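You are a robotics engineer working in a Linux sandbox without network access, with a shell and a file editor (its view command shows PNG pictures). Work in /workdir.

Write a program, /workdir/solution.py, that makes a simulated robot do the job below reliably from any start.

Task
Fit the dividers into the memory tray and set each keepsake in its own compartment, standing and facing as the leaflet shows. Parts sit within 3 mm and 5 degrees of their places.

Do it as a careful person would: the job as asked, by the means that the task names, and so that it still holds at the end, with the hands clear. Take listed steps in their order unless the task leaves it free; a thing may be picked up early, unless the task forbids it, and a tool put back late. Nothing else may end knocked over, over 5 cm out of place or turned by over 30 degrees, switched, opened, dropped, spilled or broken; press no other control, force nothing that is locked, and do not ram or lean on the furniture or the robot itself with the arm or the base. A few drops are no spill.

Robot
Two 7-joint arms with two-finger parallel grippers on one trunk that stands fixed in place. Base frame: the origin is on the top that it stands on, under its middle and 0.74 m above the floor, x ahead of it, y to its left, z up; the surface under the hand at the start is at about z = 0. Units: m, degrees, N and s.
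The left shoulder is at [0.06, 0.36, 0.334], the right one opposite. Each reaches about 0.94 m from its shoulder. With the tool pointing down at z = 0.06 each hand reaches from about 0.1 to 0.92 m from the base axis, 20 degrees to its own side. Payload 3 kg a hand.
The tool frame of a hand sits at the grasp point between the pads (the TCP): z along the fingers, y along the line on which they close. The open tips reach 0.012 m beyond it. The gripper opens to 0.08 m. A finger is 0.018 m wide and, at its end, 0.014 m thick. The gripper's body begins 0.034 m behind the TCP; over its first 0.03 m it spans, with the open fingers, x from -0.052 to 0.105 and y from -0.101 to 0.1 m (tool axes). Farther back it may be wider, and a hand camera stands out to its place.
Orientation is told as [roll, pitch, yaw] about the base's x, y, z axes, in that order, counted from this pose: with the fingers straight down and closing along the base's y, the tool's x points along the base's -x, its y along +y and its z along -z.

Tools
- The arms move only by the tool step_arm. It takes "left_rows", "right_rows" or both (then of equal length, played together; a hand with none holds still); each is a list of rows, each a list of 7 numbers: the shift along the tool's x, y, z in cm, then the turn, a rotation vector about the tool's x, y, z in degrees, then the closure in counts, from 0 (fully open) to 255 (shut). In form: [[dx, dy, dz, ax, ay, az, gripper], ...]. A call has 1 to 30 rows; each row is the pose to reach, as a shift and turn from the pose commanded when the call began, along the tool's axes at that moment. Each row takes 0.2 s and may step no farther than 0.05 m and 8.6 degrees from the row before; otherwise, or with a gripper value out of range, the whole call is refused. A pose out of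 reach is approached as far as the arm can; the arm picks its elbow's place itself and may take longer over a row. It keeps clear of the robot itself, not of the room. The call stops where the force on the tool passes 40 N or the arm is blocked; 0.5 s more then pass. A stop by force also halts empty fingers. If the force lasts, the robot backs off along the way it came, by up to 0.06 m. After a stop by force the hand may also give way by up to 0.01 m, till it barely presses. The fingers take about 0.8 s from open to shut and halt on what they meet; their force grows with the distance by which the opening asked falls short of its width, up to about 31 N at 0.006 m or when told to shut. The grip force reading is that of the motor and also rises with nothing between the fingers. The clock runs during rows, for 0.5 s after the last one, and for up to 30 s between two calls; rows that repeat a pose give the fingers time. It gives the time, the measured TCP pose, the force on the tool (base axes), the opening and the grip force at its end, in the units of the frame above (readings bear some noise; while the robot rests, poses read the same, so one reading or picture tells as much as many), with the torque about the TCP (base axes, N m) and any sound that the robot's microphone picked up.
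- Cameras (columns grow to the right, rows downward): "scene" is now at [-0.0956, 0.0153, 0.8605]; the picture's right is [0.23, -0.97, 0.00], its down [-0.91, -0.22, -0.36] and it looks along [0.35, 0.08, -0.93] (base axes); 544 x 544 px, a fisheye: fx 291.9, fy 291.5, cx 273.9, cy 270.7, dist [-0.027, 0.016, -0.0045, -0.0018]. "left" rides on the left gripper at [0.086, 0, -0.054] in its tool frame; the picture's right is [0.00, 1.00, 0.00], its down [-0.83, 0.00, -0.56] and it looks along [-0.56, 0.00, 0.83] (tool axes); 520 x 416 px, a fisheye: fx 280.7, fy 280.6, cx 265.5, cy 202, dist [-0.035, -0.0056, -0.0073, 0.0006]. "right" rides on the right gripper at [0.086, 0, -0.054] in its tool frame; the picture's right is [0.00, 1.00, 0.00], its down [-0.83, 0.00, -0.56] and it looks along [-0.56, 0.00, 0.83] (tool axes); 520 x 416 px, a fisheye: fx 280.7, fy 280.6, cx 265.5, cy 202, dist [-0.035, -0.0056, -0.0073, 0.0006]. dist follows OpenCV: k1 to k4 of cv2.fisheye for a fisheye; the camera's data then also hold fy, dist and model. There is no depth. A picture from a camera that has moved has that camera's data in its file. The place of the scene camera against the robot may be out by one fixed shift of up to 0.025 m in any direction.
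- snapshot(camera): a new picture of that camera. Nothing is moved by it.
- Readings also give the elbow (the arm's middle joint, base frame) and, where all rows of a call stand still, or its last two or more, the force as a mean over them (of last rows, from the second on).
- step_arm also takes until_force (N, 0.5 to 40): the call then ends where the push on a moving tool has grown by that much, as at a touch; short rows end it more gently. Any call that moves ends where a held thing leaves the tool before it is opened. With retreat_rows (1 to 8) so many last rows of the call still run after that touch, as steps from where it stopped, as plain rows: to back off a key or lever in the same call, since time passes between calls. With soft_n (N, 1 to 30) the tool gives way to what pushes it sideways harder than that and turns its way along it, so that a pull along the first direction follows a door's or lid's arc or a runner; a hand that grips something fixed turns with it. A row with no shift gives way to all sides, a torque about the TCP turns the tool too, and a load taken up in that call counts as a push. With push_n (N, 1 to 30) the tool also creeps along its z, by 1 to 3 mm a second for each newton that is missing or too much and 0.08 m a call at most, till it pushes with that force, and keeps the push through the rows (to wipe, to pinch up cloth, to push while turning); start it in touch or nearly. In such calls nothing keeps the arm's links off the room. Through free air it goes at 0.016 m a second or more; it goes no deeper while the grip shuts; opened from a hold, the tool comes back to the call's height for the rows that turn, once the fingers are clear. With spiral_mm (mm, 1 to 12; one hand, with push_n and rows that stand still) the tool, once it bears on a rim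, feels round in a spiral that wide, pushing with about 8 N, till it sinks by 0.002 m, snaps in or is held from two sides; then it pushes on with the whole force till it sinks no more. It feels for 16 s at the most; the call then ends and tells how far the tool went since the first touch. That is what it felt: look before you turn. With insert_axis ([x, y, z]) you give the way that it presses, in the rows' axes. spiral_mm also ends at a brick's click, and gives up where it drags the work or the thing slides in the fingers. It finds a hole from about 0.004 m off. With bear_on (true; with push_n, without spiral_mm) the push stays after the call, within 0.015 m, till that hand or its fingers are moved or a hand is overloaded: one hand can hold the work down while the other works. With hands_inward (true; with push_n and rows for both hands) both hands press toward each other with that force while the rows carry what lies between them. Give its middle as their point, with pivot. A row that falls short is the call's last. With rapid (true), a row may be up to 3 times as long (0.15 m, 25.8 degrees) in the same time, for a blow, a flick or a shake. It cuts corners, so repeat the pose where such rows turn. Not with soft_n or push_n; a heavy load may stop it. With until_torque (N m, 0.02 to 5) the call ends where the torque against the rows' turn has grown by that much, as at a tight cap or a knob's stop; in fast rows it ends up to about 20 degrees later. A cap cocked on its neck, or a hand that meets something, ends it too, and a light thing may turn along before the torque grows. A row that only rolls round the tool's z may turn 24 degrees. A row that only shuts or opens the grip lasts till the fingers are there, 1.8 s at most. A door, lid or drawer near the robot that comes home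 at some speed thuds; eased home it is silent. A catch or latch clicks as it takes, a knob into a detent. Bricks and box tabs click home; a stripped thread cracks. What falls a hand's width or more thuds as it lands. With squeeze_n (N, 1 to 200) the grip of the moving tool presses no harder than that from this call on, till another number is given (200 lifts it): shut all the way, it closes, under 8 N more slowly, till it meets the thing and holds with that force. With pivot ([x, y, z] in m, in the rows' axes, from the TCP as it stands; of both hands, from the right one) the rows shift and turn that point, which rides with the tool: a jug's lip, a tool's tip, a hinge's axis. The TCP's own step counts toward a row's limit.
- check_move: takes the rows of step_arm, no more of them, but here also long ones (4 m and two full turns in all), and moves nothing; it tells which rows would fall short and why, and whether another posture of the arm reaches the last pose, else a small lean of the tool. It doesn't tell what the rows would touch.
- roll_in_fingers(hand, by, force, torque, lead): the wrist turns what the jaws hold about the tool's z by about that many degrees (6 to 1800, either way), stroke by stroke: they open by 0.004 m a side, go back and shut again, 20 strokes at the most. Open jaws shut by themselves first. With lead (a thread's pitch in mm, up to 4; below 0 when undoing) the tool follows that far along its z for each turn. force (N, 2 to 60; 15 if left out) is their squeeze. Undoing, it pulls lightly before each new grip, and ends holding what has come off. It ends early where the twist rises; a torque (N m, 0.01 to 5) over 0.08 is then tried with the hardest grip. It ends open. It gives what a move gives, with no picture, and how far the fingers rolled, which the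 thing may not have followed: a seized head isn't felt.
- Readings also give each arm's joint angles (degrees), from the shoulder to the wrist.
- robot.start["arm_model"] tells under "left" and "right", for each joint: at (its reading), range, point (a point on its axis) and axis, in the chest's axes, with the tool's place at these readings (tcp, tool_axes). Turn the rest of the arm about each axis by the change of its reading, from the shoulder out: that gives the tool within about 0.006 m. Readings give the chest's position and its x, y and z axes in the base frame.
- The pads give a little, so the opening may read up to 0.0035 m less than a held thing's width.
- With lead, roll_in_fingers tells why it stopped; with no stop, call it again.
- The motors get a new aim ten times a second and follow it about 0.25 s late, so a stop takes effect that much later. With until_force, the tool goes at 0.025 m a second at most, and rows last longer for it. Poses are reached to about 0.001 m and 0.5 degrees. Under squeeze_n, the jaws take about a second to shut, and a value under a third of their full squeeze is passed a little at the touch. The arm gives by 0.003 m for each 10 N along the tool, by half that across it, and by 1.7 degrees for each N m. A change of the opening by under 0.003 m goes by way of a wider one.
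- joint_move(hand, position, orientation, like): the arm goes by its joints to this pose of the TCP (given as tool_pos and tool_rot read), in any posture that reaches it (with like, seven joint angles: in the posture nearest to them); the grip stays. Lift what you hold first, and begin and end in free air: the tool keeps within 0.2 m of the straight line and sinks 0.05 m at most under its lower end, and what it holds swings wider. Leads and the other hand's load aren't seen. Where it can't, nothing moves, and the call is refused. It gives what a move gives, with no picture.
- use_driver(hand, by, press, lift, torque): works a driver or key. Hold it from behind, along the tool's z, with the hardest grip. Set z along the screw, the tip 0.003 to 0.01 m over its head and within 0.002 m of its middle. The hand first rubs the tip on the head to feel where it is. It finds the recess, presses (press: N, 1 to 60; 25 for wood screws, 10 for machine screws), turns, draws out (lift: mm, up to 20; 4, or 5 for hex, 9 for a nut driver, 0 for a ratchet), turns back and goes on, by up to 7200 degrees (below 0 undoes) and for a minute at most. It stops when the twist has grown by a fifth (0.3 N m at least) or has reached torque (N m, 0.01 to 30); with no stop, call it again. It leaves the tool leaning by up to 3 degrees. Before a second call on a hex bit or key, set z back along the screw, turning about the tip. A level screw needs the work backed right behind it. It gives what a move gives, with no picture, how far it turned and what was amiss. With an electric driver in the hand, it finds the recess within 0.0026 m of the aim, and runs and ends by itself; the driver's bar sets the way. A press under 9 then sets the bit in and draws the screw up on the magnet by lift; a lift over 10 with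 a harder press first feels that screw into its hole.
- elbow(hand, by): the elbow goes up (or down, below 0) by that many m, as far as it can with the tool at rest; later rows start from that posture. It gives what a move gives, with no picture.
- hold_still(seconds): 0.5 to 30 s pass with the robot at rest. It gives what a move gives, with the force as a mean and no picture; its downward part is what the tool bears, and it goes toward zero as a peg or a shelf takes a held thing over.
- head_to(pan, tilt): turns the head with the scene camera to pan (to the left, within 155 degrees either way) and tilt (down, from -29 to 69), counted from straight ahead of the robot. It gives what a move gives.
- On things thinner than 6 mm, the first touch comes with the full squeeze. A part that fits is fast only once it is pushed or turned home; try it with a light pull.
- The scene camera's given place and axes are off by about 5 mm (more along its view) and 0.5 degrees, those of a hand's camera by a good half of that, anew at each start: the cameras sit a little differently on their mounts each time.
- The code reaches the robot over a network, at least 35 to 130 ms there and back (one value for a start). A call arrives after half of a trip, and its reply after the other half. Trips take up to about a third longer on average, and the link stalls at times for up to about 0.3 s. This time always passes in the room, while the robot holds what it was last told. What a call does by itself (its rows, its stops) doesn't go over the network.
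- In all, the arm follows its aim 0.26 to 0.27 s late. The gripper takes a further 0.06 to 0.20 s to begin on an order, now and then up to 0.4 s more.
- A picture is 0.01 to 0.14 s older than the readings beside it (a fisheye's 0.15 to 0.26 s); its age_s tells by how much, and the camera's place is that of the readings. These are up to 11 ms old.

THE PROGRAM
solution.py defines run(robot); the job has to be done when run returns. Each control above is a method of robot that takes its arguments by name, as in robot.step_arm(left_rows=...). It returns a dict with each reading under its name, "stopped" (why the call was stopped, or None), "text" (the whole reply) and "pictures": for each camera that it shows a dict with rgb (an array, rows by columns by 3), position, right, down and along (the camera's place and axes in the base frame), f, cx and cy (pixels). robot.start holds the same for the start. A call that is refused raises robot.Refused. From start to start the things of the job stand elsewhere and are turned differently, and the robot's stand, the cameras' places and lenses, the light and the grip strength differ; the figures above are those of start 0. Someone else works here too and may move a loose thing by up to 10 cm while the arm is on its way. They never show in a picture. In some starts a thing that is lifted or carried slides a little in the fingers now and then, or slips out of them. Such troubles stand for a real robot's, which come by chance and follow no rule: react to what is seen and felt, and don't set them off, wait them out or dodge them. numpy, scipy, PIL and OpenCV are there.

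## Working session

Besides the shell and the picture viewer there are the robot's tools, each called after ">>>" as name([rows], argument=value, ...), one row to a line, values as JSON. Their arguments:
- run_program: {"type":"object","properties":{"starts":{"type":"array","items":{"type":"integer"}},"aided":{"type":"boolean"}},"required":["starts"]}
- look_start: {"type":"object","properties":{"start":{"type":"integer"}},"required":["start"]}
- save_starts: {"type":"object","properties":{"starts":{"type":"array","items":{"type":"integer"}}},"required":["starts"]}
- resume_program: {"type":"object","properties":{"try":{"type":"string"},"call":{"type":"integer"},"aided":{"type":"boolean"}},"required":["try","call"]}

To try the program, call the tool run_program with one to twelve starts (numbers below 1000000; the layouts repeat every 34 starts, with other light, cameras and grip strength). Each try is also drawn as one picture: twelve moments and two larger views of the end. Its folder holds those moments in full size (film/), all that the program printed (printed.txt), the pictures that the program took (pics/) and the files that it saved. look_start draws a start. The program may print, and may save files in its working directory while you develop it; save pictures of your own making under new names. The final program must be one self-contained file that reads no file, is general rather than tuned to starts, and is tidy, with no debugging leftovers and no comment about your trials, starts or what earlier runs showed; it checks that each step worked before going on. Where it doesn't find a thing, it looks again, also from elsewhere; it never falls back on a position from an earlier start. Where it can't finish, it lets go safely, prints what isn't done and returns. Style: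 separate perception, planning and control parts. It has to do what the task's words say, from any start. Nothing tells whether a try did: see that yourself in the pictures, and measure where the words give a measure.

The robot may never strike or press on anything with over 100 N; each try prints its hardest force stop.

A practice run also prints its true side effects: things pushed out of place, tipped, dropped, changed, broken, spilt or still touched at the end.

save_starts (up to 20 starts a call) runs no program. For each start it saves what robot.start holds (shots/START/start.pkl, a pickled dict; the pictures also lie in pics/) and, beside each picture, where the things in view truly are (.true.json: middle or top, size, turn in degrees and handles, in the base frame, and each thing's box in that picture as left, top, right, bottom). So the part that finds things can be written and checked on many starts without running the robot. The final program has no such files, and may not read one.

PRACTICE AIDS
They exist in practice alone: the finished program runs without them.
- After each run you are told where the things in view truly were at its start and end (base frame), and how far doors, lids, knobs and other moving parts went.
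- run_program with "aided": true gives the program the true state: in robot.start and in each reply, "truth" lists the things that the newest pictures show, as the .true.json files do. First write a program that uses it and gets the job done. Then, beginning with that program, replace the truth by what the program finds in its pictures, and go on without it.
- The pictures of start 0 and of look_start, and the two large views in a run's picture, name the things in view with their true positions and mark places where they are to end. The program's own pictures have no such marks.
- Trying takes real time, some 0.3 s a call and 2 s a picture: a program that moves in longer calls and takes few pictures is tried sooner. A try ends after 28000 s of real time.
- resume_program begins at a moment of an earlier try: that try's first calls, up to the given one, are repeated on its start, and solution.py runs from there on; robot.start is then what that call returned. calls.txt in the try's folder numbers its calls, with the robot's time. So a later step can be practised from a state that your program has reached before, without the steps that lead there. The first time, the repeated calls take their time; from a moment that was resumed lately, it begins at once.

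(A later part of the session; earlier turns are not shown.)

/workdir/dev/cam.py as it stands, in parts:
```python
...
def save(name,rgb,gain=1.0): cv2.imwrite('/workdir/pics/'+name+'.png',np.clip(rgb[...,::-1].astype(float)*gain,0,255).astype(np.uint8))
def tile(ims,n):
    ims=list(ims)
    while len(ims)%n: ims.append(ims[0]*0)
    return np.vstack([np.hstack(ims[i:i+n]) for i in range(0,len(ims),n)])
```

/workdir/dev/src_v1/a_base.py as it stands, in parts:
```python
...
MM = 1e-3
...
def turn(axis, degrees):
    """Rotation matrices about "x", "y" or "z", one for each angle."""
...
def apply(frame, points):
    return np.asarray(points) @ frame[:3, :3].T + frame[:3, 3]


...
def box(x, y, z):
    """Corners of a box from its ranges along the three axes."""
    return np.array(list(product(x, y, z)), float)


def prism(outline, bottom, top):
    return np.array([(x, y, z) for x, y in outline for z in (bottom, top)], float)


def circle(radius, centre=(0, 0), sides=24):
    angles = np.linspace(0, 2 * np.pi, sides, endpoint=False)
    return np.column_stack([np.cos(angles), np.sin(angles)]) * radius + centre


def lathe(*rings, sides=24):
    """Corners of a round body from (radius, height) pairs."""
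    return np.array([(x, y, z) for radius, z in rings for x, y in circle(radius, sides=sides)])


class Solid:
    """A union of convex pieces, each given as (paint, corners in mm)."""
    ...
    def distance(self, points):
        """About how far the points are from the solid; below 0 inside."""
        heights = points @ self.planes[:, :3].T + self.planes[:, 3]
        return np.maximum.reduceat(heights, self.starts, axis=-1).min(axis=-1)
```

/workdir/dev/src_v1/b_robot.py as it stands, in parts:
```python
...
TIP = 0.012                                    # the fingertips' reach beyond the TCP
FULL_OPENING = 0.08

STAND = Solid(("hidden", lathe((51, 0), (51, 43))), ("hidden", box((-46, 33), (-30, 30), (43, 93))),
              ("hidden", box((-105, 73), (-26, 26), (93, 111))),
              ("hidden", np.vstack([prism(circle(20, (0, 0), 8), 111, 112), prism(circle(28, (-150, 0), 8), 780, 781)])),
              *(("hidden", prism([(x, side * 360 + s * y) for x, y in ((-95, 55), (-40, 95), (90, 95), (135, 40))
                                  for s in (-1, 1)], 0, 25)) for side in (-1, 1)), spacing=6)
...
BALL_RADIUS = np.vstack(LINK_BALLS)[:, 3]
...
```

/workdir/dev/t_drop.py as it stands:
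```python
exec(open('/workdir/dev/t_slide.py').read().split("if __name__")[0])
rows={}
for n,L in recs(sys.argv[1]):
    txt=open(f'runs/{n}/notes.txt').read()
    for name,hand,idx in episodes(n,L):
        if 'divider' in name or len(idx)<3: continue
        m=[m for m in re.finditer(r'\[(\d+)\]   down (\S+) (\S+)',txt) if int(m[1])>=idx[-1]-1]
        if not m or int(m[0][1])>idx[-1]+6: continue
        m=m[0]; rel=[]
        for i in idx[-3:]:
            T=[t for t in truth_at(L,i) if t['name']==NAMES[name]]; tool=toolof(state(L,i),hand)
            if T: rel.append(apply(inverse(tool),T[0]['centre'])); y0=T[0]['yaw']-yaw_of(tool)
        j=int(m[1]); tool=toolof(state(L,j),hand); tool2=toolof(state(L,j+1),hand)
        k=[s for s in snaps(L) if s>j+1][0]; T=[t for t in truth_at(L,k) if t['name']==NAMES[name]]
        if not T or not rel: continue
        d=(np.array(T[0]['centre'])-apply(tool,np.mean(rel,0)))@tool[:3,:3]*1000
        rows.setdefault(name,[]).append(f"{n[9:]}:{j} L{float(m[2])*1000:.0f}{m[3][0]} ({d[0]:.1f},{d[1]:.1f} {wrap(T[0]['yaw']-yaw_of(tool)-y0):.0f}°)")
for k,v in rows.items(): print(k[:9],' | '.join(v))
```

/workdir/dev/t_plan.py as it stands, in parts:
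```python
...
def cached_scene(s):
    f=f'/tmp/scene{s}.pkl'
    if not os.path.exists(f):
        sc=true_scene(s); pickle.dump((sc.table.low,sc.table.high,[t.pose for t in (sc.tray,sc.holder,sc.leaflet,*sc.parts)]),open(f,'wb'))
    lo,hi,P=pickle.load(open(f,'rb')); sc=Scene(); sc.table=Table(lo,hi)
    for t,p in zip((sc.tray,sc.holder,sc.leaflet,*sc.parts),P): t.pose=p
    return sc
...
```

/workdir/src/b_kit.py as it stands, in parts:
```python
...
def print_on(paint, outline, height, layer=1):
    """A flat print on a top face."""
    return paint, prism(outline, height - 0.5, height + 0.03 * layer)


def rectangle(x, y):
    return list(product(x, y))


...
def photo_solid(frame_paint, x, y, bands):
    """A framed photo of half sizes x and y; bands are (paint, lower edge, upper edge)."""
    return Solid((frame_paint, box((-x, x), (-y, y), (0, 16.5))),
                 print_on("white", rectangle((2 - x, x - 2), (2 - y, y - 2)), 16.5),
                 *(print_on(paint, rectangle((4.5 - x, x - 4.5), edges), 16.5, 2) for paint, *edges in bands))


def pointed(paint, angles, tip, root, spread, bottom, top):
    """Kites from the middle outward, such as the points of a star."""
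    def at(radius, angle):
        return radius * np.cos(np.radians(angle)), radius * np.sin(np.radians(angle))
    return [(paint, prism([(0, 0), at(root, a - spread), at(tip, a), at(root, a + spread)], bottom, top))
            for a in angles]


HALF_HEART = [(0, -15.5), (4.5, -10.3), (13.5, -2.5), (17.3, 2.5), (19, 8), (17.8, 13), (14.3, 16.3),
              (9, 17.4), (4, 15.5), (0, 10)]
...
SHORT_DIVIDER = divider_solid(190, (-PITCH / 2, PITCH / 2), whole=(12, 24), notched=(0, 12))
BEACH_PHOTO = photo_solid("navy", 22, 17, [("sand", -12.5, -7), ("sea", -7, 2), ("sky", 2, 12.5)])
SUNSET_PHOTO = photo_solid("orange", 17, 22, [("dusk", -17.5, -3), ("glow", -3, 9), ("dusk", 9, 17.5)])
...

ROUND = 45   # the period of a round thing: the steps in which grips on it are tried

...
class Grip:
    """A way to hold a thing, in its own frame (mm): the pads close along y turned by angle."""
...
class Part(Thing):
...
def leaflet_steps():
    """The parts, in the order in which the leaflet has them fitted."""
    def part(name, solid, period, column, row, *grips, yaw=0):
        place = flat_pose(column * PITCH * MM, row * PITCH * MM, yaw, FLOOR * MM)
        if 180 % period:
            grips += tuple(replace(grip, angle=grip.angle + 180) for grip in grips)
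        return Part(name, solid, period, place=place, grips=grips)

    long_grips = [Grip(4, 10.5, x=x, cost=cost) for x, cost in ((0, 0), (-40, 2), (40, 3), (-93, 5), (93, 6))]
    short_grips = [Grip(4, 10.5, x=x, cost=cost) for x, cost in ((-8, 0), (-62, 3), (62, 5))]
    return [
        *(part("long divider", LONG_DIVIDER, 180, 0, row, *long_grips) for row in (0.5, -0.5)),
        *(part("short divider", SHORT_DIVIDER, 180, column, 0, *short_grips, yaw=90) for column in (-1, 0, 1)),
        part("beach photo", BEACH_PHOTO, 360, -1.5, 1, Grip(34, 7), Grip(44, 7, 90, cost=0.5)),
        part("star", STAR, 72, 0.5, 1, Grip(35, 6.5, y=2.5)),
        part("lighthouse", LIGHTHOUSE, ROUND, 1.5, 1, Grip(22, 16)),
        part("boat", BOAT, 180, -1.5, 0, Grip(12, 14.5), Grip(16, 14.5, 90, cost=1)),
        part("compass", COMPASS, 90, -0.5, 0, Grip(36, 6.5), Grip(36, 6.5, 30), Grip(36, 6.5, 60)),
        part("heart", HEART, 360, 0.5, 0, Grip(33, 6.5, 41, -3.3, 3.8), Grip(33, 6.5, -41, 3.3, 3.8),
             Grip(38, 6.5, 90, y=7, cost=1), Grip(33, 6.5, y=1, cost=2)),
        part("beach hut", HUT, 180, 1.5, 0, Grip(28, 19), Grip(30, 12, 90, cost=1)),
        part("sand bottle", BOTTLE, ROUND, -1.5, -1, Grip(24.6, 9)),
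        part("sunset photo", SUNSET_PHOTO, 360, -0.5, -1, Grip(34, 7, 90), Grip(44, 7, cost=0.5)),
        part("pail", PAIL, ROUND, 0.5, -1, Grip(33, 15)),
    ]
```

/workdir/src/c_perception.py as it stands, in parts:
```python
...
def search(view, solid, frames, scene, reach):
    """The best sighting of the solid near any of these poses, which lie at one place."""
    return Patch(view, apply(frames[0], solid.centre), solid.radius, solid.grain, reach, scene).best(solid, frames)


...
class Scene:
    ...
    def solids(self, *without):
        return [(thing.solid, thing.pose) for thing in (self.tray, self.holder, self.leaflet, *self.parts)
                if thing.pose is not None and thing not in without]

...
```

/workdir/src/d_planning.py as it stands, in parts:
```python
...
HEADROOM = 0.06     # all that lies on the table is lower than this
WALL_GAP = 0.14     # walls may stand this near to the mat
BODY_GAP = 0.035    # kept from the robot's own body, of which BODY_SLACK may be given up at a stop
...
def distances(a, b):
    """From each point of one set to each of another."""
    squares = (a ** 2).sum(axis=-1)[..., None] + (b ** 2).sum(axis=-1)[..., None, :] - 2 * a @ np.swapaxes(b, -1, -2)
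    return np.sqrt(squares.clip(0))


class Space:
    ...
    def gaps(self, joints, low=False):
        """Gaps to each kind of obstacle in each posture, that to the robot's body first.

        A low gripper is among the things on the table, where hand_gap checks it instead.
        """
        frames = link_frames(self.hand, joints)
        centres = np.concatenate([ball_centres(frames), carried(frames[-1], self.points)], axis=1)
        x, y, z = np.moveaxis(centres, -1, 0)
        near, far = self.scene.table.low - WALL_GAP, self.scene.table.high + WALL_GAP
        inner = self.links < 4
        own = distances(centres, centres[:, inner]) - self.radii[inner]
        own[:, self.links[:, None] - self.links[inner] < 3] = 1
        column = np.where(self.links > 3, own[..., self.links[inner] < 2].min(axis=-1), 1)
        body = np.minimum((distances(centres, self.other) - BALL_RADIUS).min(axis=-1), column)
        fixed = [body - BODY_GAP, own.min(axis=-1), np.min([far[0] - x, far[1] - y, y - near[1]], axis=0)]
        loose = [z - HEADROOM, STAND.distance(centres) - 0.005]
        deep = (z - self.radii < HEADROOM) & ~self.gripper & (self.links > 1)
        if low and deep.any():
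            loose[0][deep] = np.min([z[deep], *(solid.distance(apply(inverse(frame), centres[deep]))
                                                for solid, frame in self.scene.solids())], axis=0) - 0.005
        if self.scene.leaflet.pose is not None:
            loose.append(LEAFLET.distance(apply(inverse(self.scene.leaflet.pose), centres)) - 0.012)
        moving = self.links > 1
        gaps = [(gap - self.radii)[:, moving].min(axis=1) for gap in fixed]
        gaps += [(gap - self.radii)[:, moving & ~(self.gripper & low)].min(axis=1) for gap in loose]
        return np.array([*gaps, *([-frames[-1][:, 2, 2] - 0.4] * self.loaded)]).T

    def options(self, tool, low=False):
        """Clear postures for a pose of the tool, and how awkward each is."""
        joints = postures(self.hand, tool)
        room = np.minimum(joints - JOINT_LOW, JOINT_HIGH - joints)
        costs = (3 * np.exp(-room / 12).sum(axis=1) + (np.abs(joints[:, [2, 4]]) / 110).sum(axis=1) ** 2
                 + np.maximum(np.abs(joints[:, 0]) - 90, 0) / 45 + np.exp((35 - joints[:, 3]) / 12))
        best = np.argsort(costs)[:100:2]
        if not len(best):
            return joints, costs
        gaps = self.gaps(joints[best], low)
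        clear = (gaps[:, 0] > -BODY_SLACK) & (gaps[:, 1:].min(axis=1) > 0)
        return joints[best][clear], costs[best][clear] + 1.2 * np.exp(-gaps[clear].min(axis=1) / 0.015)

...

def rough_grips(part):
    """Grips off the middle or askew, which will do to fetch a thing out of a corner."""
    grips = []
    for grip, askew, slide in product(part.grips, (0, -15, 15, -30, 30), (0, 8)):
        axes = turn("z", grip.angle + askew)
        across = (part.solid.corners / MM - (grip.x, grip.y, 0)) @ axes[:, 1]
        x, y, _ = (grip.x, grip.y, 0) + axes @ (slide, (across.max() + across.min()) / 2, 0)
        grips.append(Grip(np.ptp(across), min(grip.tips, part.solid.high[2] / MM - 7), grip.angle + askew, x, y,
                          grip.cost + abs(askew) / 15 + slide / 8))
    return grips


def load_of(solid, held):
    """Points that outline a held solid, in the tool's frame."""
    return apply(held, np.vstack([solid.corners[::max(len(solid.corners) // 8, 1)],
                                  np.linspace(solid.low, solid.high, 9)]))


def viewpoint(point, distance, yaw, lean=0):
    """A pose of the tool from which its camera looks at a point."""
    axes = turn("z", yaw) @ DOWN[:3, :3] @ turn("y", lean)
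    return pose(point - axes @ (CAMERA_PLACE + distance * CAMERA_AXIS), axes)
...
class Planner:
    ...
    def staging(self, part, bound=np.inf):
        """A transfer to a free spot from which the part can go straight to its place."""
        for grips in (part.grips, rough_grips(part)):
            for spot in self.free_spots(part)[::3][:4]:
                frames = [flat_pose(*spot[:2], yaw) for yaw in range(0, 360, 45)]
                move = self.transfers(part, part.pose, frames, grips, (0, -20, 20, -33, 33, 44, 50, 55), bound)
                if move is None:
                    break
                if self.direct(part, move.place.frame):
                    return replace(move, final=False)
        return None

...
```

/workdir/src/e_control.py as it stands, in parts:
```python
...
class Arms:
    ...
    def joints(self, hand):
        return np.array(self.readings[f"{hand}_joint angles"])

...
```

```bash
cd /workdir; export OMP_NUM_THREADS=1 OPENBLAS_NUM_THREADS=1; time python dev/t_bundle.py '01[36]'
```

```text
beach photo 11 22 yoff -0.0 bias 0: -0.5 0.3 0.4 0.4 0.8 | 1: -1.2 0.3 0.7 0.6 0.8 | 2: -1.4 0.4 0.6 0.9 0.7
     z0.0 n596: x-0.2 y-0.3 z+1.4 ; z16.0 n1955: x-0.3 y-0.2 z+0.6 ; z17.0 n4568: x-0.3 y-0.3 z+1.4 ; zv n452: x-0.4 y-0.3 z-4.0
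star 9 18 yoff 0.19 bias 0: -0.4 0.1 -0.0 0.2 0.9 | 1: -0.8 0.2 -0.1 0.5 0.8 | 2: -0.8 0.4 -0.1 0.8 0.8
     z0.0 n632: r-0.0 z+1.3 ; z16.0 n1544: r-0.0 z+0.3 ; zv n585: r-0.6 z-17.1
lighthouse 8 18 yoff 0.0 bias 0: -0.8 0.0 0.1 0.1 0.8 | 1: -1.2 0.1 0.4 0.3 0.8 | 2: -1.6 0.2 0.5 0.6 0.7
     z0.0 n429: r+0.0 z+0.6 ; z7.0 n447: r-0.4 z+1.3 ; z15.0 n409: r-0.3 z+1.2 ; z31.0 n75: r+0.0 z+0.7 ; z33.0 n775: r+0.1 z+1.2 ; z40.0 n451: r+0.5 z+0.3 ; zv n1474: r-0.1 z+0.8
boat 11 20 yoff -0.0 bias 0: -0.7 0.2 -0.2 0.1 0.8 | 1: -0.9 0.3 0.0 0.1 0.7 | 2: -1.2 0.6 1.2 0.6 0.7
     z0.0 n410: x-0.5 y-0.1 z+1.4 ; z13.0 n1326: x-0.5 y-0.5 z+1.0 ; z22.0 n721: x+0.0 y+0.0 z+1.2 ; z30.0 n181: x-0.3 y+0.0 z+0.6 ; zv n894: x-0.6 y-0.1 z-4.6
compass 12 26 yoff 0.0 bias 0: -0.1 -0.1 0.0 0.2 0.8 | 1: -0.7 0.1 -0.2 0.1 0.9 | 2: -1.2 0.4 -0.1 0.1 0.8
     z0.0 n779: r-0.2 z+0.8 ; z14.0 n644: r-0.2 z+0.9 ; z16.0 n3957: r-0.1 z+1.1 ; zv n763: r-0.2 z+1.1
heart 12 25 yoff -0.19 bias 0: -0.4 0.4 -0.4 -0.2 0.9 | 1: -0.5 0.5 -0.4 -0.1 0.9 | 2: -0.9 0.4 -0.4 0.1 0.9
     z0.0 n704: x-0.2 y-0.3 z+0.3 ; z16.0 n1791: x-0.1 y-0.1 z+0.3 ; zv n746: x-0.1 y-0.0 z-2.4
beach hut 13 23 yoff 0.0 bias 0: -0.2 -0.1 0.2 -0.1 0.9 | 1: -0.5 0.1 0.1 -0.1 0.9 | 2: -1.0 0.3 0.1 0.0 0.9
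     z0.0 n502: x-0.3 y+0.2 z+1.2 ; z18.0 n49: x+0.1 y-0.6 z+1.1 ; z22.0 n378: x-0.0 y-0.3 z+0.8 ; z33.0 n377: x+0.0 y+1.3 z+0.6 ; zv n1707: x-0.2 y-0.0 z+0.3
sand bottle 9 16 yoff -0.0 bias 0: -0.7 -0.0 -0.1 0.0 0.8 | 1: -0.8 0.0 -0.2 0.0 0.7 | 2: -0.8 0.2 0.0 0.1 0.7
     z0.0 n352: r-0.3 z+0.2 ; z24.0 n228: r+0.2 z+0.2 ; z36.0 n405: r+0.2 z+0.2 ; z41.0 n469: r+0.4 z+0.3 ; zv n1321: r+0.2 z+0.6
sunset photo 11 22 yoff 0.0 bias 0: -0.9 0.2 0.5 0.1 0.9 | 1: -1.6 0.4 0.2 -0.1 0.8 | 2: -1.6 0.4 0.3 -0.4 0.8
     z0.0 n511: x+0.1 y+0.1 z+1.9 ; z16.0 n1928: x-0.1 y-0.3 z+0.8 ; z17.0 n4413: x-0.3 y-0.3 z+1.5 ; zv n484: x-0.2 y-0.4 z-10.7
pail 9 21 yoff -0.0 bias 0: 0.0 -0.0 -0.2 -0.1 0.8 | 1: -0.2 -0.0 -0.3 -0.2 0.9 | 2: -0.2 0.2 0.2 -0.0 0.9
     z0.0 n369: r+0.1 z+0.7 ; z27.0 n1393: r-0.1 z+0.6 ; zv n1146: r-2.2 z-11.8
real	2m7.011s
user	2m1.036s
sys	0m6.945s
```

```bash
cd /workdir; export OMP_NUM_THREADS=1 OPENBLAS_NUM_THREADS=1; python dev/t_drop.py '01[36]'; python - <<'E'
import json,glob
T=json.load(open(glob.glob('/workdir/shots/5/pics/*scene*.true.json')[0]))
for t in (T if isinstance(T,list) else T.get('things',T)): print({k:v for k,v in t.items() if k not in('box','handles')})
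E
```

```text
beach pho 18:244 L16F (-0.2,-0.4 0°) | 22:226 L15F (-0.8,-2.0 -2°) | 31:227 L16F (-0.5,0.4 0°) | 33:206 L16F (0.3,0.2 0°) | 5:332 L18F (0.4,0.3 0°)
star 18:270 L15T (-3.4,-8.4 -2°) | 22:258 L11T (-0.4,-2.3 0°) | 31:258 L13F (-0.2,-0.2 0°) | 33:235 L12F (1.1,-2.8 1°) | 0:506 L0F (-0.4,-0.3 1°) | 1:429 L0F (0.2,-0.1 0°) | 5:364 L0T (0.9,-0.2 0°)
lighthous 18:296 L0F (0.3,0.8 0°) | 22:284 L0F (0.7,0.2 0°) | 31:288 L0F (0.6,-0.3 0°) | 33:261 L0F (-0.1,1.0 0°) | 0:539 L0T (1.0,-0.6 0°) | 1:463 L0T (0.3,1.7 0°) | 5:393 L0F (0.0,-0.1 0°)
boat 18:322 L0F (0.0,-0.4 0°) | 22:312 L0F (1.0,0.2 1°) | 31:363 L0F (-0.3,0.6 0°) | 33:288 L0F (0.8,-0.1 0°) | 0:574 L0F (-0.3,0.5 0°) | 1:493 L0F (-0.3,0.8 0°) | 5:424 L0T (0.0,0.3 -0°)
compass 18:352 L16T (0.5,3.5 -1°) | 22:341 L16F (-0.3,0.1 0°) | 31:392 L16F (-0.2,-0.0 0°) | 33:317 L15F (-0.0,0.0 0°) | 0:638 L0T (-0.4,-0.0 0°) | 1:521 L0T (-0.2,-0.2 0°) | 5:456 L0T (-0.7,0.1 0°)
heart 18:381 L14F (-0.3,0.2 0°) | 22:373 L16F (-0.1,0.3 0°) | 31:421 L18F (-1.8,-1.0 2°) | 33:345 L17F (-0.0,-0.2 0°) | 0:709 L0T (0.4,-0.1 0°) | 1:550 L0T (-0.6,1.9 0°)
beach hut 18:410 L2F (-0.3,1.0 0°) | 22:401 L0F (0.1,0.9 1°) | 31:452 L0F (-0.2,1.1 0°) | 33:371 L1F (-0.3,-0.1 0°) | 0:821 L6F (0.4,-0.3 0°) | 1:576 L7F (2.7,-0.2 0°) | 5:522 L13F (1.2,0.0 0°)
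sand bott 18:436 L12F (7.5,1.8 1°) | 22:428 L14F (0.1,-0.5 0°) | 31:481 L14F (0.3,0.2 1°) | 33:398 L14F (-0.3,0.0 1°) | 0:855 L0T (-0.7,0.7 -0°)
pail 18:524 L19F (0.1,-0.8 2°) | 22:484 L3T (-3.6,2.7 2°) | 31:545 L6F (-0.2,0.9 0°) | 33:461 L5F (0.4,0.2 0°) | 0:671 L0T (0.0,0.3 0°) | 0:930 L0T (0.2,-0.2 0°) | 1:668 L0T (0.3,-0.3 1°)
sunset ph 22:454 L15F (-0.4,0.5 0°) | 31:512 L16F (-0.1,1.2 2°) | 33:427 L16F (0.2,-0.6 0°) | 0:898 L0T (0.1,1.0 0°) | 1:635 L0T (-0.5,-0.0 0°)
{'name': 'memory tray', 'centre': [0.357, 0.218, 0.017], 'size': [0.27, 0.208, 0.034], 'yaw': -90.0, 'tilt': 0, 'foot_top_z': [0.0, 0.034]}
{'name': 'long divider', 'centre': [0.45, 0.51, 0.018], 'size': [0.252, 0.004, 0.024], 'yaw': -91.0, 'tilt': 0, 'foot_top_z': [0.006, 0.03]}
{'name': 'long divider', 'centre': [0.492, 0.509, 0.018], 'size': [0.252, 0.004, 0.024], 'yaw': -91.0, 'tilt': 0, 'foot_top_z': [0.006, 0.03]}
{'name': 'short divider', 'centre': [0.324, 0.513, 0.018], 'size': [0.19, 0.004, 0.024], 'yaw': -91.0, 'tilt': 0, 'foot_top_z': [0.006, 0.03]}
{'name': 'short divider', 'centre': [0.366, 0.512, 0.018], 'size': [0.19, 0.004, 0.024], 'yaw': -91.0, 'tilt': 0, 'foot_top_z': [0.006, 0.03]}
{'name': 'short divider', 'centre': [0.408, 0.511, 0.018], 'size': [0.19, 0.004, 0.024], 'yaw': -91.0, 'tilt': 0, 'foot_top_z': [0.006, 0.03]}
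{'name': 'beach photo block', 'centre': [0.611, 0.024, 0.009], 'size': [0.044, 0.034, 0.017], 'yaw': 55.0, 'tilt': 0, 'foot_top_z': [0.0, 0.017]}
{'name': 'yellow star', 'centre': [0.457, -0.191, 0.008], 'size': [0.038, 0.036, 0.016], 'yaw': 61.0, 'tilt': 0, 'foot_top_z': [0.0, 0.016]}
{'name': 'toy lighthouse', 'centre': [0.308, 0.033, 0.023], 'size': [0.026, 0.026, 0.046], 'yaw': 87.0, 'tilt': 0, 'foot_top_z': [0.0, 0.046]}
{'name': 'toy boat', 'centre': [0.535, 0.003, 0.015], 'size': [0.042, 0.022, 0.03], 'yaw': 118.0, 'tilt': 0, 'foot_top_z': [0.0, 0.03]}
{'name': 'brass compass', 'centre': [0.232, 0.04, 0.008], 'size': [0.036, 0.036, 0.016], 'yaw': 38.0, 'tilt': 0, 'foot_top_z': [0.0, 0.016]}
{'name': 'heart keepsake', 'centre': [0.174, 0.313, 0.008], 'size': [0.038, 0.034, 0.016], 'yaw': -99.0, 'tilt': 0, 'foot_top_z': [0.0, 0.016]}
{'name': 'toy beach hut', 'centre': [0.503, 0.155, 0.017], 'size': [0.03, 0.028, 0.033], 'yaw': -50.0, 'tilt': 0, 'foot_top_z': [0.0, 0.033]}
{'name': 'sand bottle', 'centre': [0.459, 0.023, 0.021], 'size': [0.025, 0.025, 0.041], 'yaw': 8.0, 'tilt': 0, 'foot_top_z': [0.0, 0.041]}
{'name': 'sunset photo block', 'centre': [0.021, -0.101, 0.009], 'size': [0.034, 0.044, 0.017], 'yaw': -141.0, 'tilt': 0, 'foot_top_z': [0.0, 0.017]}
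{'name': 'toy pail', 'centre': [0.371, -0.079, 0.014], 'size': [0.033, 0.033, 0.027], 'yaw': 150.0, 'tilt': 0, 'foot_top_z': [0.0, 0.027]}
```

```bash
cd /workdir; export OMP_NUM_THREADS=1 OPENBLAS_NUM_THREADS=1; python - <<'E'
import re
p='src/b_kit.py'; s=open(p).read()
def rep(a,b):
    global s
    assert s.count(a)==1,a
    s=s.replace(a,b)
rep('''    return Solid((frame_paint, box((-x, x), (-y, y), (0, 16.5))),
                 print_on("white", rectangle((2 - x, x - 2), (2 - y, y - 2)), 16.5),
                 *(print_on(paint, rectangle((4.5 - x, x - 4.5), edges), 16.5, 2) for paint, *edges in bands))''',
'''    return Solid((frame_paint, box((-x, x), (-y, y), (1.4, 17.3))),
                 print_on("white", rectangle((2 - x, x - 2), (2 - y, y - 2)), 17.8),
                 *(print_on(paint, rectangle((4.5 - x, x - 4.5), edges), 17.8, 2) for paint, *edges in bands))''')
i=s.index('BEACH_PHOTO = '); j=s.index('ROUND = 45')
s=s[:i]+'''
# The keepsakes as they show in pictures, where their lowest millimetre is lost in shadow.
BEACH_PHOTO = photo_solid("navy", 21.8, 16.8, [("sand", -12.3, -7), ("sea", -7, 2), ("sky", 2, 12.3)])
SUNSET_PHOTO = photo_solid("orange", 16.8, 21.8, [("dusk", -17.3, -3), ("glow", -3, 9), ("dusk", 9, 17.3)])
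STAR = Solid(*pointed("yellow", range(90, 450, 72), 20, 10.8, 36, 1.3, 16.5))
HEART = Solid(*(("red", prism([(s * x, y) for x, y in HALF_HEART], 0.5, 16.5)) for s in (-1, 1)))
COMPASS = Solid(("brass", lathe((17.8, 0.8), (17.8, 15.4), (16.6, 17))), print_on("white", circle(15.1), 17),
                *pointed("needle", range(0, 360, 90), 14.3, 3.3, 45, 16.5, 17.06))
BOAT = Solid(("teal", prism([(-20.5, 0), (20.5, 0), *rectangle((-10, 10), (-10.7, 10.7))], 1.3, 14)),
             ("white", box((-8, 8), (-6, 6), (14, 23.2))), ("teal", lathe((3, 23.2), (3, 30.7), sides=10)))
HUT = Solid(("green", np.vstack([box((-14.9, 14.9), (-13.8, 13.8), (1.1, 22.8)), box((0,), (-13.8, 13.8), (33.6,))])),
            ("white", box((-5, 5), (-14, 14), (1.1, 19))))
PAIL = Solid(("purple", lathe((12.4, 0.6), (16.4, 27.4))))
BOTTLE = Solid(("glass", lathe((12.2, 0.6), (12.4, 24.1), (7, 31))),
               ("glass", lathe((6.8, 31), (6.8, 36), sides=16)),
               ("cork", lathe((5.7, 36), (6.1, 41.6), sides=16)))
LIGHTHOUSE = Solid(("white", lathe((13, 0.7), (12, 8.2), sides=16)), ("red", lathe((12, 8.2), (11.2, 16.2), sides=16)),
                   ("white", lathe((11.2, 16.2), (9.7, 32), sides=16)), ("white", lathe((11, 32), (11, 34.2), sides=16)),
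                   ("red", lathe((5.5, 34.2), (5.5, 40.6), sides=12)), ("red", lathe((7.8, 40.6), (0.2, 46.8), sides=12)))

'''+s[j:]
rep('Grip(4, 10.5, x=x, cost=cost) for x, cost in ((0, 0)','Grip(4, 11, x=x, cost=cost) for x, cost in ((0, 0)')
rep('Grip(4, 10.5, x=x, cost=cost) for x, cost in ((-8, 0)','Grip(4, 11, x=x, cost=cost) for x, cost in ((-8, 0)')
open(p,'w').write(s)
E
python dev/t_bundle.py '01[36]' > /tmp/b.txt & python dev/t_exam.py '01[36]' '^(?!.*divider)' > /tmp/e.txt; wait; cat /tmp/b.txt; python - <<'E'
import re,collections,numpy as np
R=collections.defaultdict(list)
for l in open('/tmp/e.txt'):
    m=re.search(r'^\S+ (.{9}).*in tool \[(.*?)\].* e([\d.]+)',l)
    if m: R[m[1]].append([*map(float,m[2].split()),float(m[3])])
for k,v in R.items(): print(k,len(v),np.mean(v,0).round(2),np.abs(v).max(0)[:2],np.min(v,0)[2])
E
```

```text
beach photo 11 22 yoff 0.0 bias 0: 0.1 0.3 0.1 0.3 0.8 | 1: 0.1 0.3 0.0 -0.1 0.8 | 2: 0.2 0.4 -0.3 0.1 0.8
     z1.0 n583: x-0.0 y-0.1 z-0.1 ; z17.0 n2534: x-0.2 y-0.1 z-0.0 ; z18.0 n4524: x-0.1 y-0.1 z+0.1 ; zv n453: x-0.2 y-0.1 z-5.2
star 9 18 yoff 0.2 bias 0: -0.0 0.1 -0.1 -0.0 0.9 | 1: -0.1 0.2 -0.2 -0.0 0.8 | 2: 0.2 0.4 -0.4 0.1 0.9
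     z1.0 n643: r-0.0 z-0.0 ; z16.0 n1546: r+0.0 z-0.2 ; zv n536: r-0.6 z-19.0
lighthouse 8 18 yoff 0.0 bias 0: -0.1 0.0 -0.1 0.0 0.9 | 1: -0.2 0.1 0.1 0.2 0.9 | 2: -0.0 0.2 -0.1 0.4 0.8
     z1.0 n455: r+0.1 z-0.1 ; z8.0 n436: r-0.1 z+0.0 ; z16.0 n401: r-0.1 z-0.0 ; z32.0 n86: r+0.2 z+0.5 ; z34.0 n760: r+0.1 z+0.0 ; z41.0 n451: r+0.2 z-0.3 ; zv n1455: r+0.0 z-0.0
boat 11 20 yoff -0.0 bias 0: 0.1 0.2 -0.3 0.1 0.8 | 1: 0.4 0.3 -0.1 0.2 0.7 | 2: 0.1 0.5 -0.1 0.5 0.6
     z1.0 n417: x+0.0 y+0.1 z+0.2 ; z14.0 n1324: x-0.2 y-0.3 z-0.1 ; z23.0 n725: x+0.1 y+0.0 z-0.0 ; z31.0 n182: x-0.3 y+0.0 z-0.1 ; zv n841: x-0.1 y+0.1 z-5.2
compass 13 27 yoff 0.0 bias 0: 0.5 -0.1 0.2 0.2 0.8 | 1: 0.4 0.1 0.1 0.2 0.9 | 2: 0.3 0.4 -0.1 0.0 0.8
     z1.0 n808: r+0.0 z-0.0 ; z15.0 n567: r-0.1 z+0.1 ; z17.0 n4158: r+0.0 z+0.1 ; zv n777: r+0.0 z+0.1
heart 12 25 yoff -0.22 bias 0: -0.1 0.4 -0.3 -0.1 0.9 | 1: -0.1 0.6 -0.3 -0.2 0.8 | 2: -0.5 0.4 -0.3 0.0 0.9
     z0.0 n710: x-0.2 y-0.2 z-0.2 ; z16.0 n1790: x-0.1 y-0.1 z-0.2 ; zv n763: x-0.1 y+0.1 z-4.9
beach hut 13 24 yoff 0.0 bias 0: 0.2 -0.1 0.1 -0.3 0.9 | 1: 0.2 0.2 -0.1 -0.1 0.8 | 2: -0.1 0.4 -0.2 -0.1 0.9
     z1.0 n513: x-0.2 y+0.2 z+0.1 ; z19.0 n49: x+0.1 y-0.6 z-0.0 ; z23.0 n396: x+0.1 y+0.0 z-0.1 ; z34.0 n394: x+0.0 y+1.0 z-0.0 ; zv n1718: x-0.1 y-0.0 z-0.4
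sand bottle 10 18 yoff -0.0 bias 0: -0.0 -0.0 -0.0 0.0 0.9 | 1: -0.1 0.1 -0.1 0.0 0.9 | 2: 0.0 0.2 -0.0 0.1 0.8
     z1.0 n368: r-0.2 z-0.2 ; z24.0 n232: r+0.1 z-0.2 ; z36.0 n454: r+0.1 z-0.3 ; z42.0 n530: r+0.1 z-0.1 ; zv n1381: r+0.1 z+0.1
sunset photo 13 24 yoff -0.0 bias 0: -0.0 0.2 0.3 0.3 0.9 | 1: -0.0 0.4 0.2 0.0 0.8 | 2: -0.2 0.5 0.2 0.0 0.8
     z1.0 n536: x+0.0 y-0.0 z-0.0 ; z17.0 n2463: x+0.0 y-0.3 z+0.2 ; z18.0 n4586: x-0.1 y-0.1 z+0.2 ; zv n514: x-0.0 y-0.2 z-7.2
pail 9 21 yoff -0.0 bias 0: 0.2 0.0 -0.2 -0.0 0.8 | 1: 0.1 -0.0 -0.4 -0.1 0.9 | 2: 0.3 0.2 -0.0 0.1 0.9
     z1.0 n370: r+0.0 z+0.1 ; z27.0 n1396: r-0.0 z+0.2 ; zv n1124: r-1.7 z-9.5
beach pho 5 [ 0.3  -0.18  0.86] [0.8 0.7] 0.75
star      7 [0.36 0.21 0.83] [1.1 0.9] 0.78
lighthous 7 [0.01 0.   0.8 ] [0.6 0.4] 0.64
boat      7 [ 0.2  -0.06  0.86] [0.9 0.7] 0.73
compass   7 [0.66 0.14 0.79] [1.2 0.5] 0.63
heart     5 [0.38 0.38 0.76] [0.5 0.9] 0.67
beach hut 7 [ 0.46 -0.03  0.9 ] [1.  1.2] 0.79
sand bott 5 [0.52 0.04 0.88] [1.2 0.4] 0.86
pail      6 [-0.6   0.78  0.77] [1.  1.4] 0.64
sunset ph 3 [0.5  0.2  0.88] [0.8 0.5] 0.86
```

```bash
cd /workdir; export OMP_NUM_THREADS=1 OPENBLAS_NUM_THREADS=1; python - <<'E'
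p='src/d_planning.py'; s=open(p).read()
def rep(a,b):
    global s
    assert s.count(a)==1,a
    s=s.replace(a,b)
rep('WALL_GAP = 0.14     # walls may stand this near to the mat','WALL_GAP = np.array([0.0, 0.14])   # walls may stand this near to the mat, behind it and at its sides')
rep('''        body = np.minimum((distances(centres, self.other) - BALL_RADIUS).min(axis=-1), column)
        fixed = [body - BODY_GAP, own.min(axis=-1), np.min([far[0] - x, far[1] - y, y - near[1]], axis=0)]
''','''        body = np.minimum((distances(centres, self.other) - BALL_RADIUS).min(axis=-1), column) - BODY_GAP
        body += 1.3 * np.minimum(body - self.radii, 0) * (self.gripper & (self.links > 0))   # the robot is stricter here
        fixed = [body, own.min(axis=-1), np.min([far[0] - x, far[1] - y, y - near[1]], axis=0)]
'''.replace(" * (self.gripper & (self.links > 0))"," * self.gripper"))
rep('''                 + np.maximum(np.abs(joints[:, 0]) - 90, 0) / 45 + np.exp((35 - joints[:, 3]) / 12))''',
'''                 + np.maximum(np.abs(joints[:, 0]) - 90, 0) / 45 + np.exp((35 - joints[:, 3]) / 12)
                 + 0.7 * np.exp(-(joints[:, 5] / 12) ** 2))''')
i=s.index('def rough_grips'); j=s.index('def load_of')
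s=s[:i]+'''def rough_grips(part):
    """Grips off the middle or askew, which will do to fetch a keepsake out of a corner."""
    tips, ticks, grips = part.grips[0].tips, np.arange(-24, 24.1, 0.4), []
    points = np.array(list(product(ticks, ticks, (tips + 1, tips + 8))))
    section = points[part.solid.distance(points * MM) < 0]
    for angle, slide in product(range(0, part.period, 15), (0, -7, 7, -13, 13)):
        along, across, _ = (section @ turn("z", angle)).T
        under, beside = (np.abs(along - slide) < reach for reach in (PAD_WIDTH / 2, PAD_WIDTH / 2 + 3))
        if not under.any():
            continue
        low, high = across[under].min(), across[under].max()
        slope = max(low - across[beside].min(), across[beside].max() - high) / 3
        one, two = (along[under & (np.abs(across - side) < 0.5)] for side in (low, high))
        skew = max(one.min() - two.max(), two.min() - one.max(), 0) / (high - low)
        if slope < 0.5 and skew < 0.45 and min(np.abs(one - slide).min(), np.abs(two - slide).min()) < PAD_WIDTH / 2:
            x, y, _ = turn("z", angle) @ (slide, (low + high) / 2, 0)
            grips.append(Grip(high - low, tips, angle, x, y, 3 * (slope + skew) + abs(slide) / 8))
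    return grips


'''+s[j:]
s=s.replace(" and min(np.abs(one - slide).min(), np.abs(two - slide).min()) < PAD_WIDTH / 2:",":")
rep('        for grips in (part.grips, rough_grips(part)):','        for grips in [part.grips] if part.is_divider else [part.grips, rough_grips(part)]:')
open(p,'w').write(s)
p='src/b_robot.py'; s=open(p).read()
rep('FULL_OPENING = 0.08\n','FULL_OPENING = 0.08\nPAD_WIDTH = 18                                 # mm\n')
open(p,'w').write(s)
E
cat > /tmp/a.py <<'E'
exec(open('/workdir/dev/load.py').read())
for p in leaflet_steps()[5:]:
    t=time.time(); g=rough_grips(p); print(p.name,len(g),round(time.time()-t,2),[(x.angle,round(np.array([x.x,x.y,0])@turn('z',x.angle)[:,0]),round(x.width),round(x.cost,1)) for x in g if x.angle<50][:14])
E
python /tmp/a.py | sed 's/np.float64//g' | cut -c1-330; (python dev/t_plan.py 5 16 26 9 > /tmp/p1.txt & python dev/t_plan.py 10 28 4 0 > /tmp/p2.txt; wait); cat /tmp/p1.txt /tmp/p2.txt
```

```text
beach photo 84 0.17 [(0, 0, 33, (0.0)), (0, -7, 33, (0.9)), (0, 7, 33, (0.9)), (0, -13, 33, (1.6)), (0, 13, 33, (1.6)), (15, 0, 39, (1.9)), (15, -7, 39, (2.7)), (15, 7, 39, (2.8)), (15, -13, 38, (3.2)), (15, 13, 38, (3.2)), (30, 0, 49, (2.0)), (45, 0, 54, (0.4)), (45, 7, 53, (2.6))]
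star 14 0.06 [(0, 0, 34, (1.2)), (0, -7, 36, (1.8)), (0, 7, 36, (1.8)), (15, 0, 37, (0.1)), (15, 7, 37, (1.0)), (15, 13, 37, (1.7)), (30, 0, 36, (1.1)), (30, -7, 34, (2.6)), (30, 7, 37, (1.4)), (45, 0, 37, (0.7)), (45, -7, 37, (1.3))]
lighthouse 15 0.14 [(0, 0, 22, (0.0)), (0, -7, 22, (0.9)), (0, 7, 22, (0.9)), (0, -13, 20, (2.4)), (0, 13, 20, (2.4)), (15, 0, 22, (0.0)), (15, -7, 22, (0.9)), (15, 7, 22, (0.9)), (15, -13, 20, (2.5)), (15, 13, 20, (2.5)), (30, 0, 22, (0.0)), (30, -7, 22, (0.9)), (30, 7, 22, (0.9)), (30, -13, 20, (2.5))]
boat 44 0.06 [(0, 0, 12, (0.0)), (0, -7, 12, (0.9)), (0, 7, 12, (0.9)), (0, -13, 12, (1.6)), (0, 13, 12, (1.6)), (15, -7, 14, (2.6)), (15, 7, 14, (2.7)), (15, -13, 12, (2.5)), (15, 13, 13, (2.5)), (30, 0, 18, (1.1)), (30, -7, 16, (3.0)), (30, 7, 17, (2.7)), (45, 0, 19, (0.4)), (45, -7, 19, (1.2))]
compass 30 0.09 [(0, 0, 35, (0.0)), (0, -7, 35, (0.9)), (0, 7, 35, (0.9)), (0, -13, 34, (2.0)), (0, 13, 34, (2.0)), (15, 0, 36, (0.0)), (15, -7, 36, (0.9)), (15, 7, 36, (0.9)), (15, -13, 34, (2.0)), (15, 13, 34, (2.0)), (30, 0, 35, (0.0)), (30, -7, 35, (0.9)), (30, 7, 35, (0.9)), (30, -13, 34, (2.2))]
heart 86 0.1 [(0, 0, 32, (0.0)), (0, -7, 32, (1.5)), (0, 7, 32, (1.5)), (15, 0, 34, (0.0)), (15, -7, 34, (0.9)), (15, -13, 34, (2.1)), (30, 0, 34, (0.0)), (30, -7, 34, (0.9)), (30, 7, 32, (1.6)), (30, -13, 34, (1.6)), (45, 0, 33, (0.0)), (45, -7, 33, (0.9)), (45, 7, 33, (0.9)), (45, -13, 32, (1.9))]
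beach hut 44 0.06 [(0, 0, 27, (0.0)), (0, -7, 27, (0.9)), (0, 7, 27, (0.9)), (0, -13, 27, (1.6)), (0, 13, 27, (1.6)), (15, 0, 33, (1.8)), (15, -7, 32, (2.6)), (15, 7, 32, (2.6)), (15, -13, 30, (2.8)), (15, 13, 30, (2.8)), (30, 0, 38, (0.8)), (45, 0, 40, (0.1)), (45, -7, 40, (1.0)), (45, 7, 40, (1.0))]
sand bottle 15 0.05 [(0, 0, 24, (0.0)), (0, -7, 24, (0.9)), (0, 7, 24, (0.9)), (0, -13, 22, (2.4)), (0, 13, 22, (2.4)), (15, 0, 24, (0.0)), (15, -7, 24, (0.9)), (15, 7, 24, (0.9)), (15, -13, 22, (2.5)), (15, 13, 22, (2.5)), (30, 0, 24, (0.0)), (30, -7, 24, (0.9)), (30, 7, 24, (0.9)), (30, -13, 23, (2.4))]
sunset photo 84 0.09 [(0, 0, 43, (0.0)), (0, -7, 43, (0.9)), (0, 7, 43, (0.9)), (0, -13, 43, (1.6)), (0, 13, 43, (1.6)), (15, 0, 49, (1.4)), (15, -7, 48, (2.3)), (15, 7, 48, (2.3)), (15, -13, 46, (2.6)), (15, 13, 46, (2.6)), (30, 0, 54, (0.3)), (30, -7, 53, (2.3)), (30, 7, 53, (2.1)), (45, 0, 54, (0.4))]
pail 15 0.04 [(0, 0, 31, (0.0)), (0, -7, 31, (0.9)), (0, 7, 31, (0.9)), (0, -13, 30, (1.6)), (0, 13, 30, (2.0)), (15, 0, 31, (0.0)), (15, -7, 31, (0.9)), (15, 7, 31, (0.9)), (15, -13, 30, (2.2)), (15, 13, 30, (2.2)), (30, 0, 31, (0.0)), (30, -7, 31, (0.9)), (30, 7, 31, (0.9)), (30, -13, 30, (2.2))]
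5 l4 l9g3 l8/15g3 l6 l6 r6<1,2> r5 r2 r2 r5 [NONE heart [0.17 0.31]] r3 r2 l11/-30 r4 27
16 l4 l5 l7/15g3 l7/15g3 l5 r8 r10/-30 l2 r6/-30 r7/-33T25(stage heart [ 0.11 -0.56] 33)<1,2> [NONE compass [ 0.14 -0.44]] l5 l7<1,2> r7/-30 r13 r11/-30<1,2> 63
26 r3 r3 r7g3 r4 r3 r8/-15 l6 l1 r4g1<1,2> l6 l5 l3 r3 l8/15<1,2> l4 9
9 l6 r6g5<1,2> r9/15g3 r7g3 r7g3 r9/-44(stage beach photo [ 0.1  -0.21] 44)<1,2> r6/-15 r5 l5<1,2> l3 r5 r8/-15 r4 r4 r6 r4 19
10 r3 r4 r3 r4 r4 l6 l7/-33T18(stage compass [ 0.22 -0.44] 33) l3T14(stage heart [ 0.3  -0.27] 0) [NONE star [ 0.18 -0.34]] l2 r7 r5 l6 l3 l3 l8/15 r8 57
28 l4 l6 r3<1,2> r6g3 r6g3 r5 l5 l2 l9/-50g1(stage boat [ 0.1  -0.24] 50)<1,2> r3 r4 l6 r3 r2 r5 l5 16
4 l5 l7<1,2> l9 l10 l10<1,2> l5 r7 r3 l2 l7/15 r4 r3 r3 r5<1,2> l6/15 21
0 l6<1,2> l6 r4 r6g3 l6 r8/-15<2,1> r5<1,2> r2 l7<1,2> r6 l3/-20T12(stage pail [0.16 0.02] 20) l8/-50g2T11(stage heart [ 0.09 -0.01] 50) l6 l3 r2<1,2> l14/15 r5 33
```

```bash
cd /workdir; export OMP_NUM_THREADS=1 OPENBLAS_NUM_THREADS=1; cat > dev/t_top.py <<'E'
exec(open('/workdir/dev/t_plan.py').read().split("if __name__")[0])
def top(sc,c=(0.3,0),half=0.5,px=520,extra=()):
    im=np.full((px,px,3),235,np.uint8); k=px/2/half
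    f=lambda p:np.column_stack([px/2-(p[:,1]-c[1])*k,px/2-(p[:,0]-c[0])*k])
    for s,F,col in [*((s,F,(120,60,0)) for s,F in sc.solids()),(STAND,np.eye(4),(150,150,150)),*extra]:
        for q in f(apply(F,s.edge_points)): cv2.circle(im,tuple(q.astype(int)),1,col,-1)
    for y in(-.36,.36):
        for r in(0.068,0.075): cv2.circle(im,tuple(f(np.array([[.06,y]]))[0].astype(int)),int(r*k),(200,0,0),1)
    lo,hi=f(np.array([sc.table.low,sc.table.high])).astype(int); cv2.rectangle(im,tuple(lo),tuple(hi),(0,0,200))
    return im
if __name__=='__main__':
    save('m',tile([top(cached_scene(s),c,0.28) for s,c in((5,(.2,.3)),(16,(.2,-.42)),(10,(.2,-.36)))],3))
E
python dev/t_top.py
```

```text
(no output)
```

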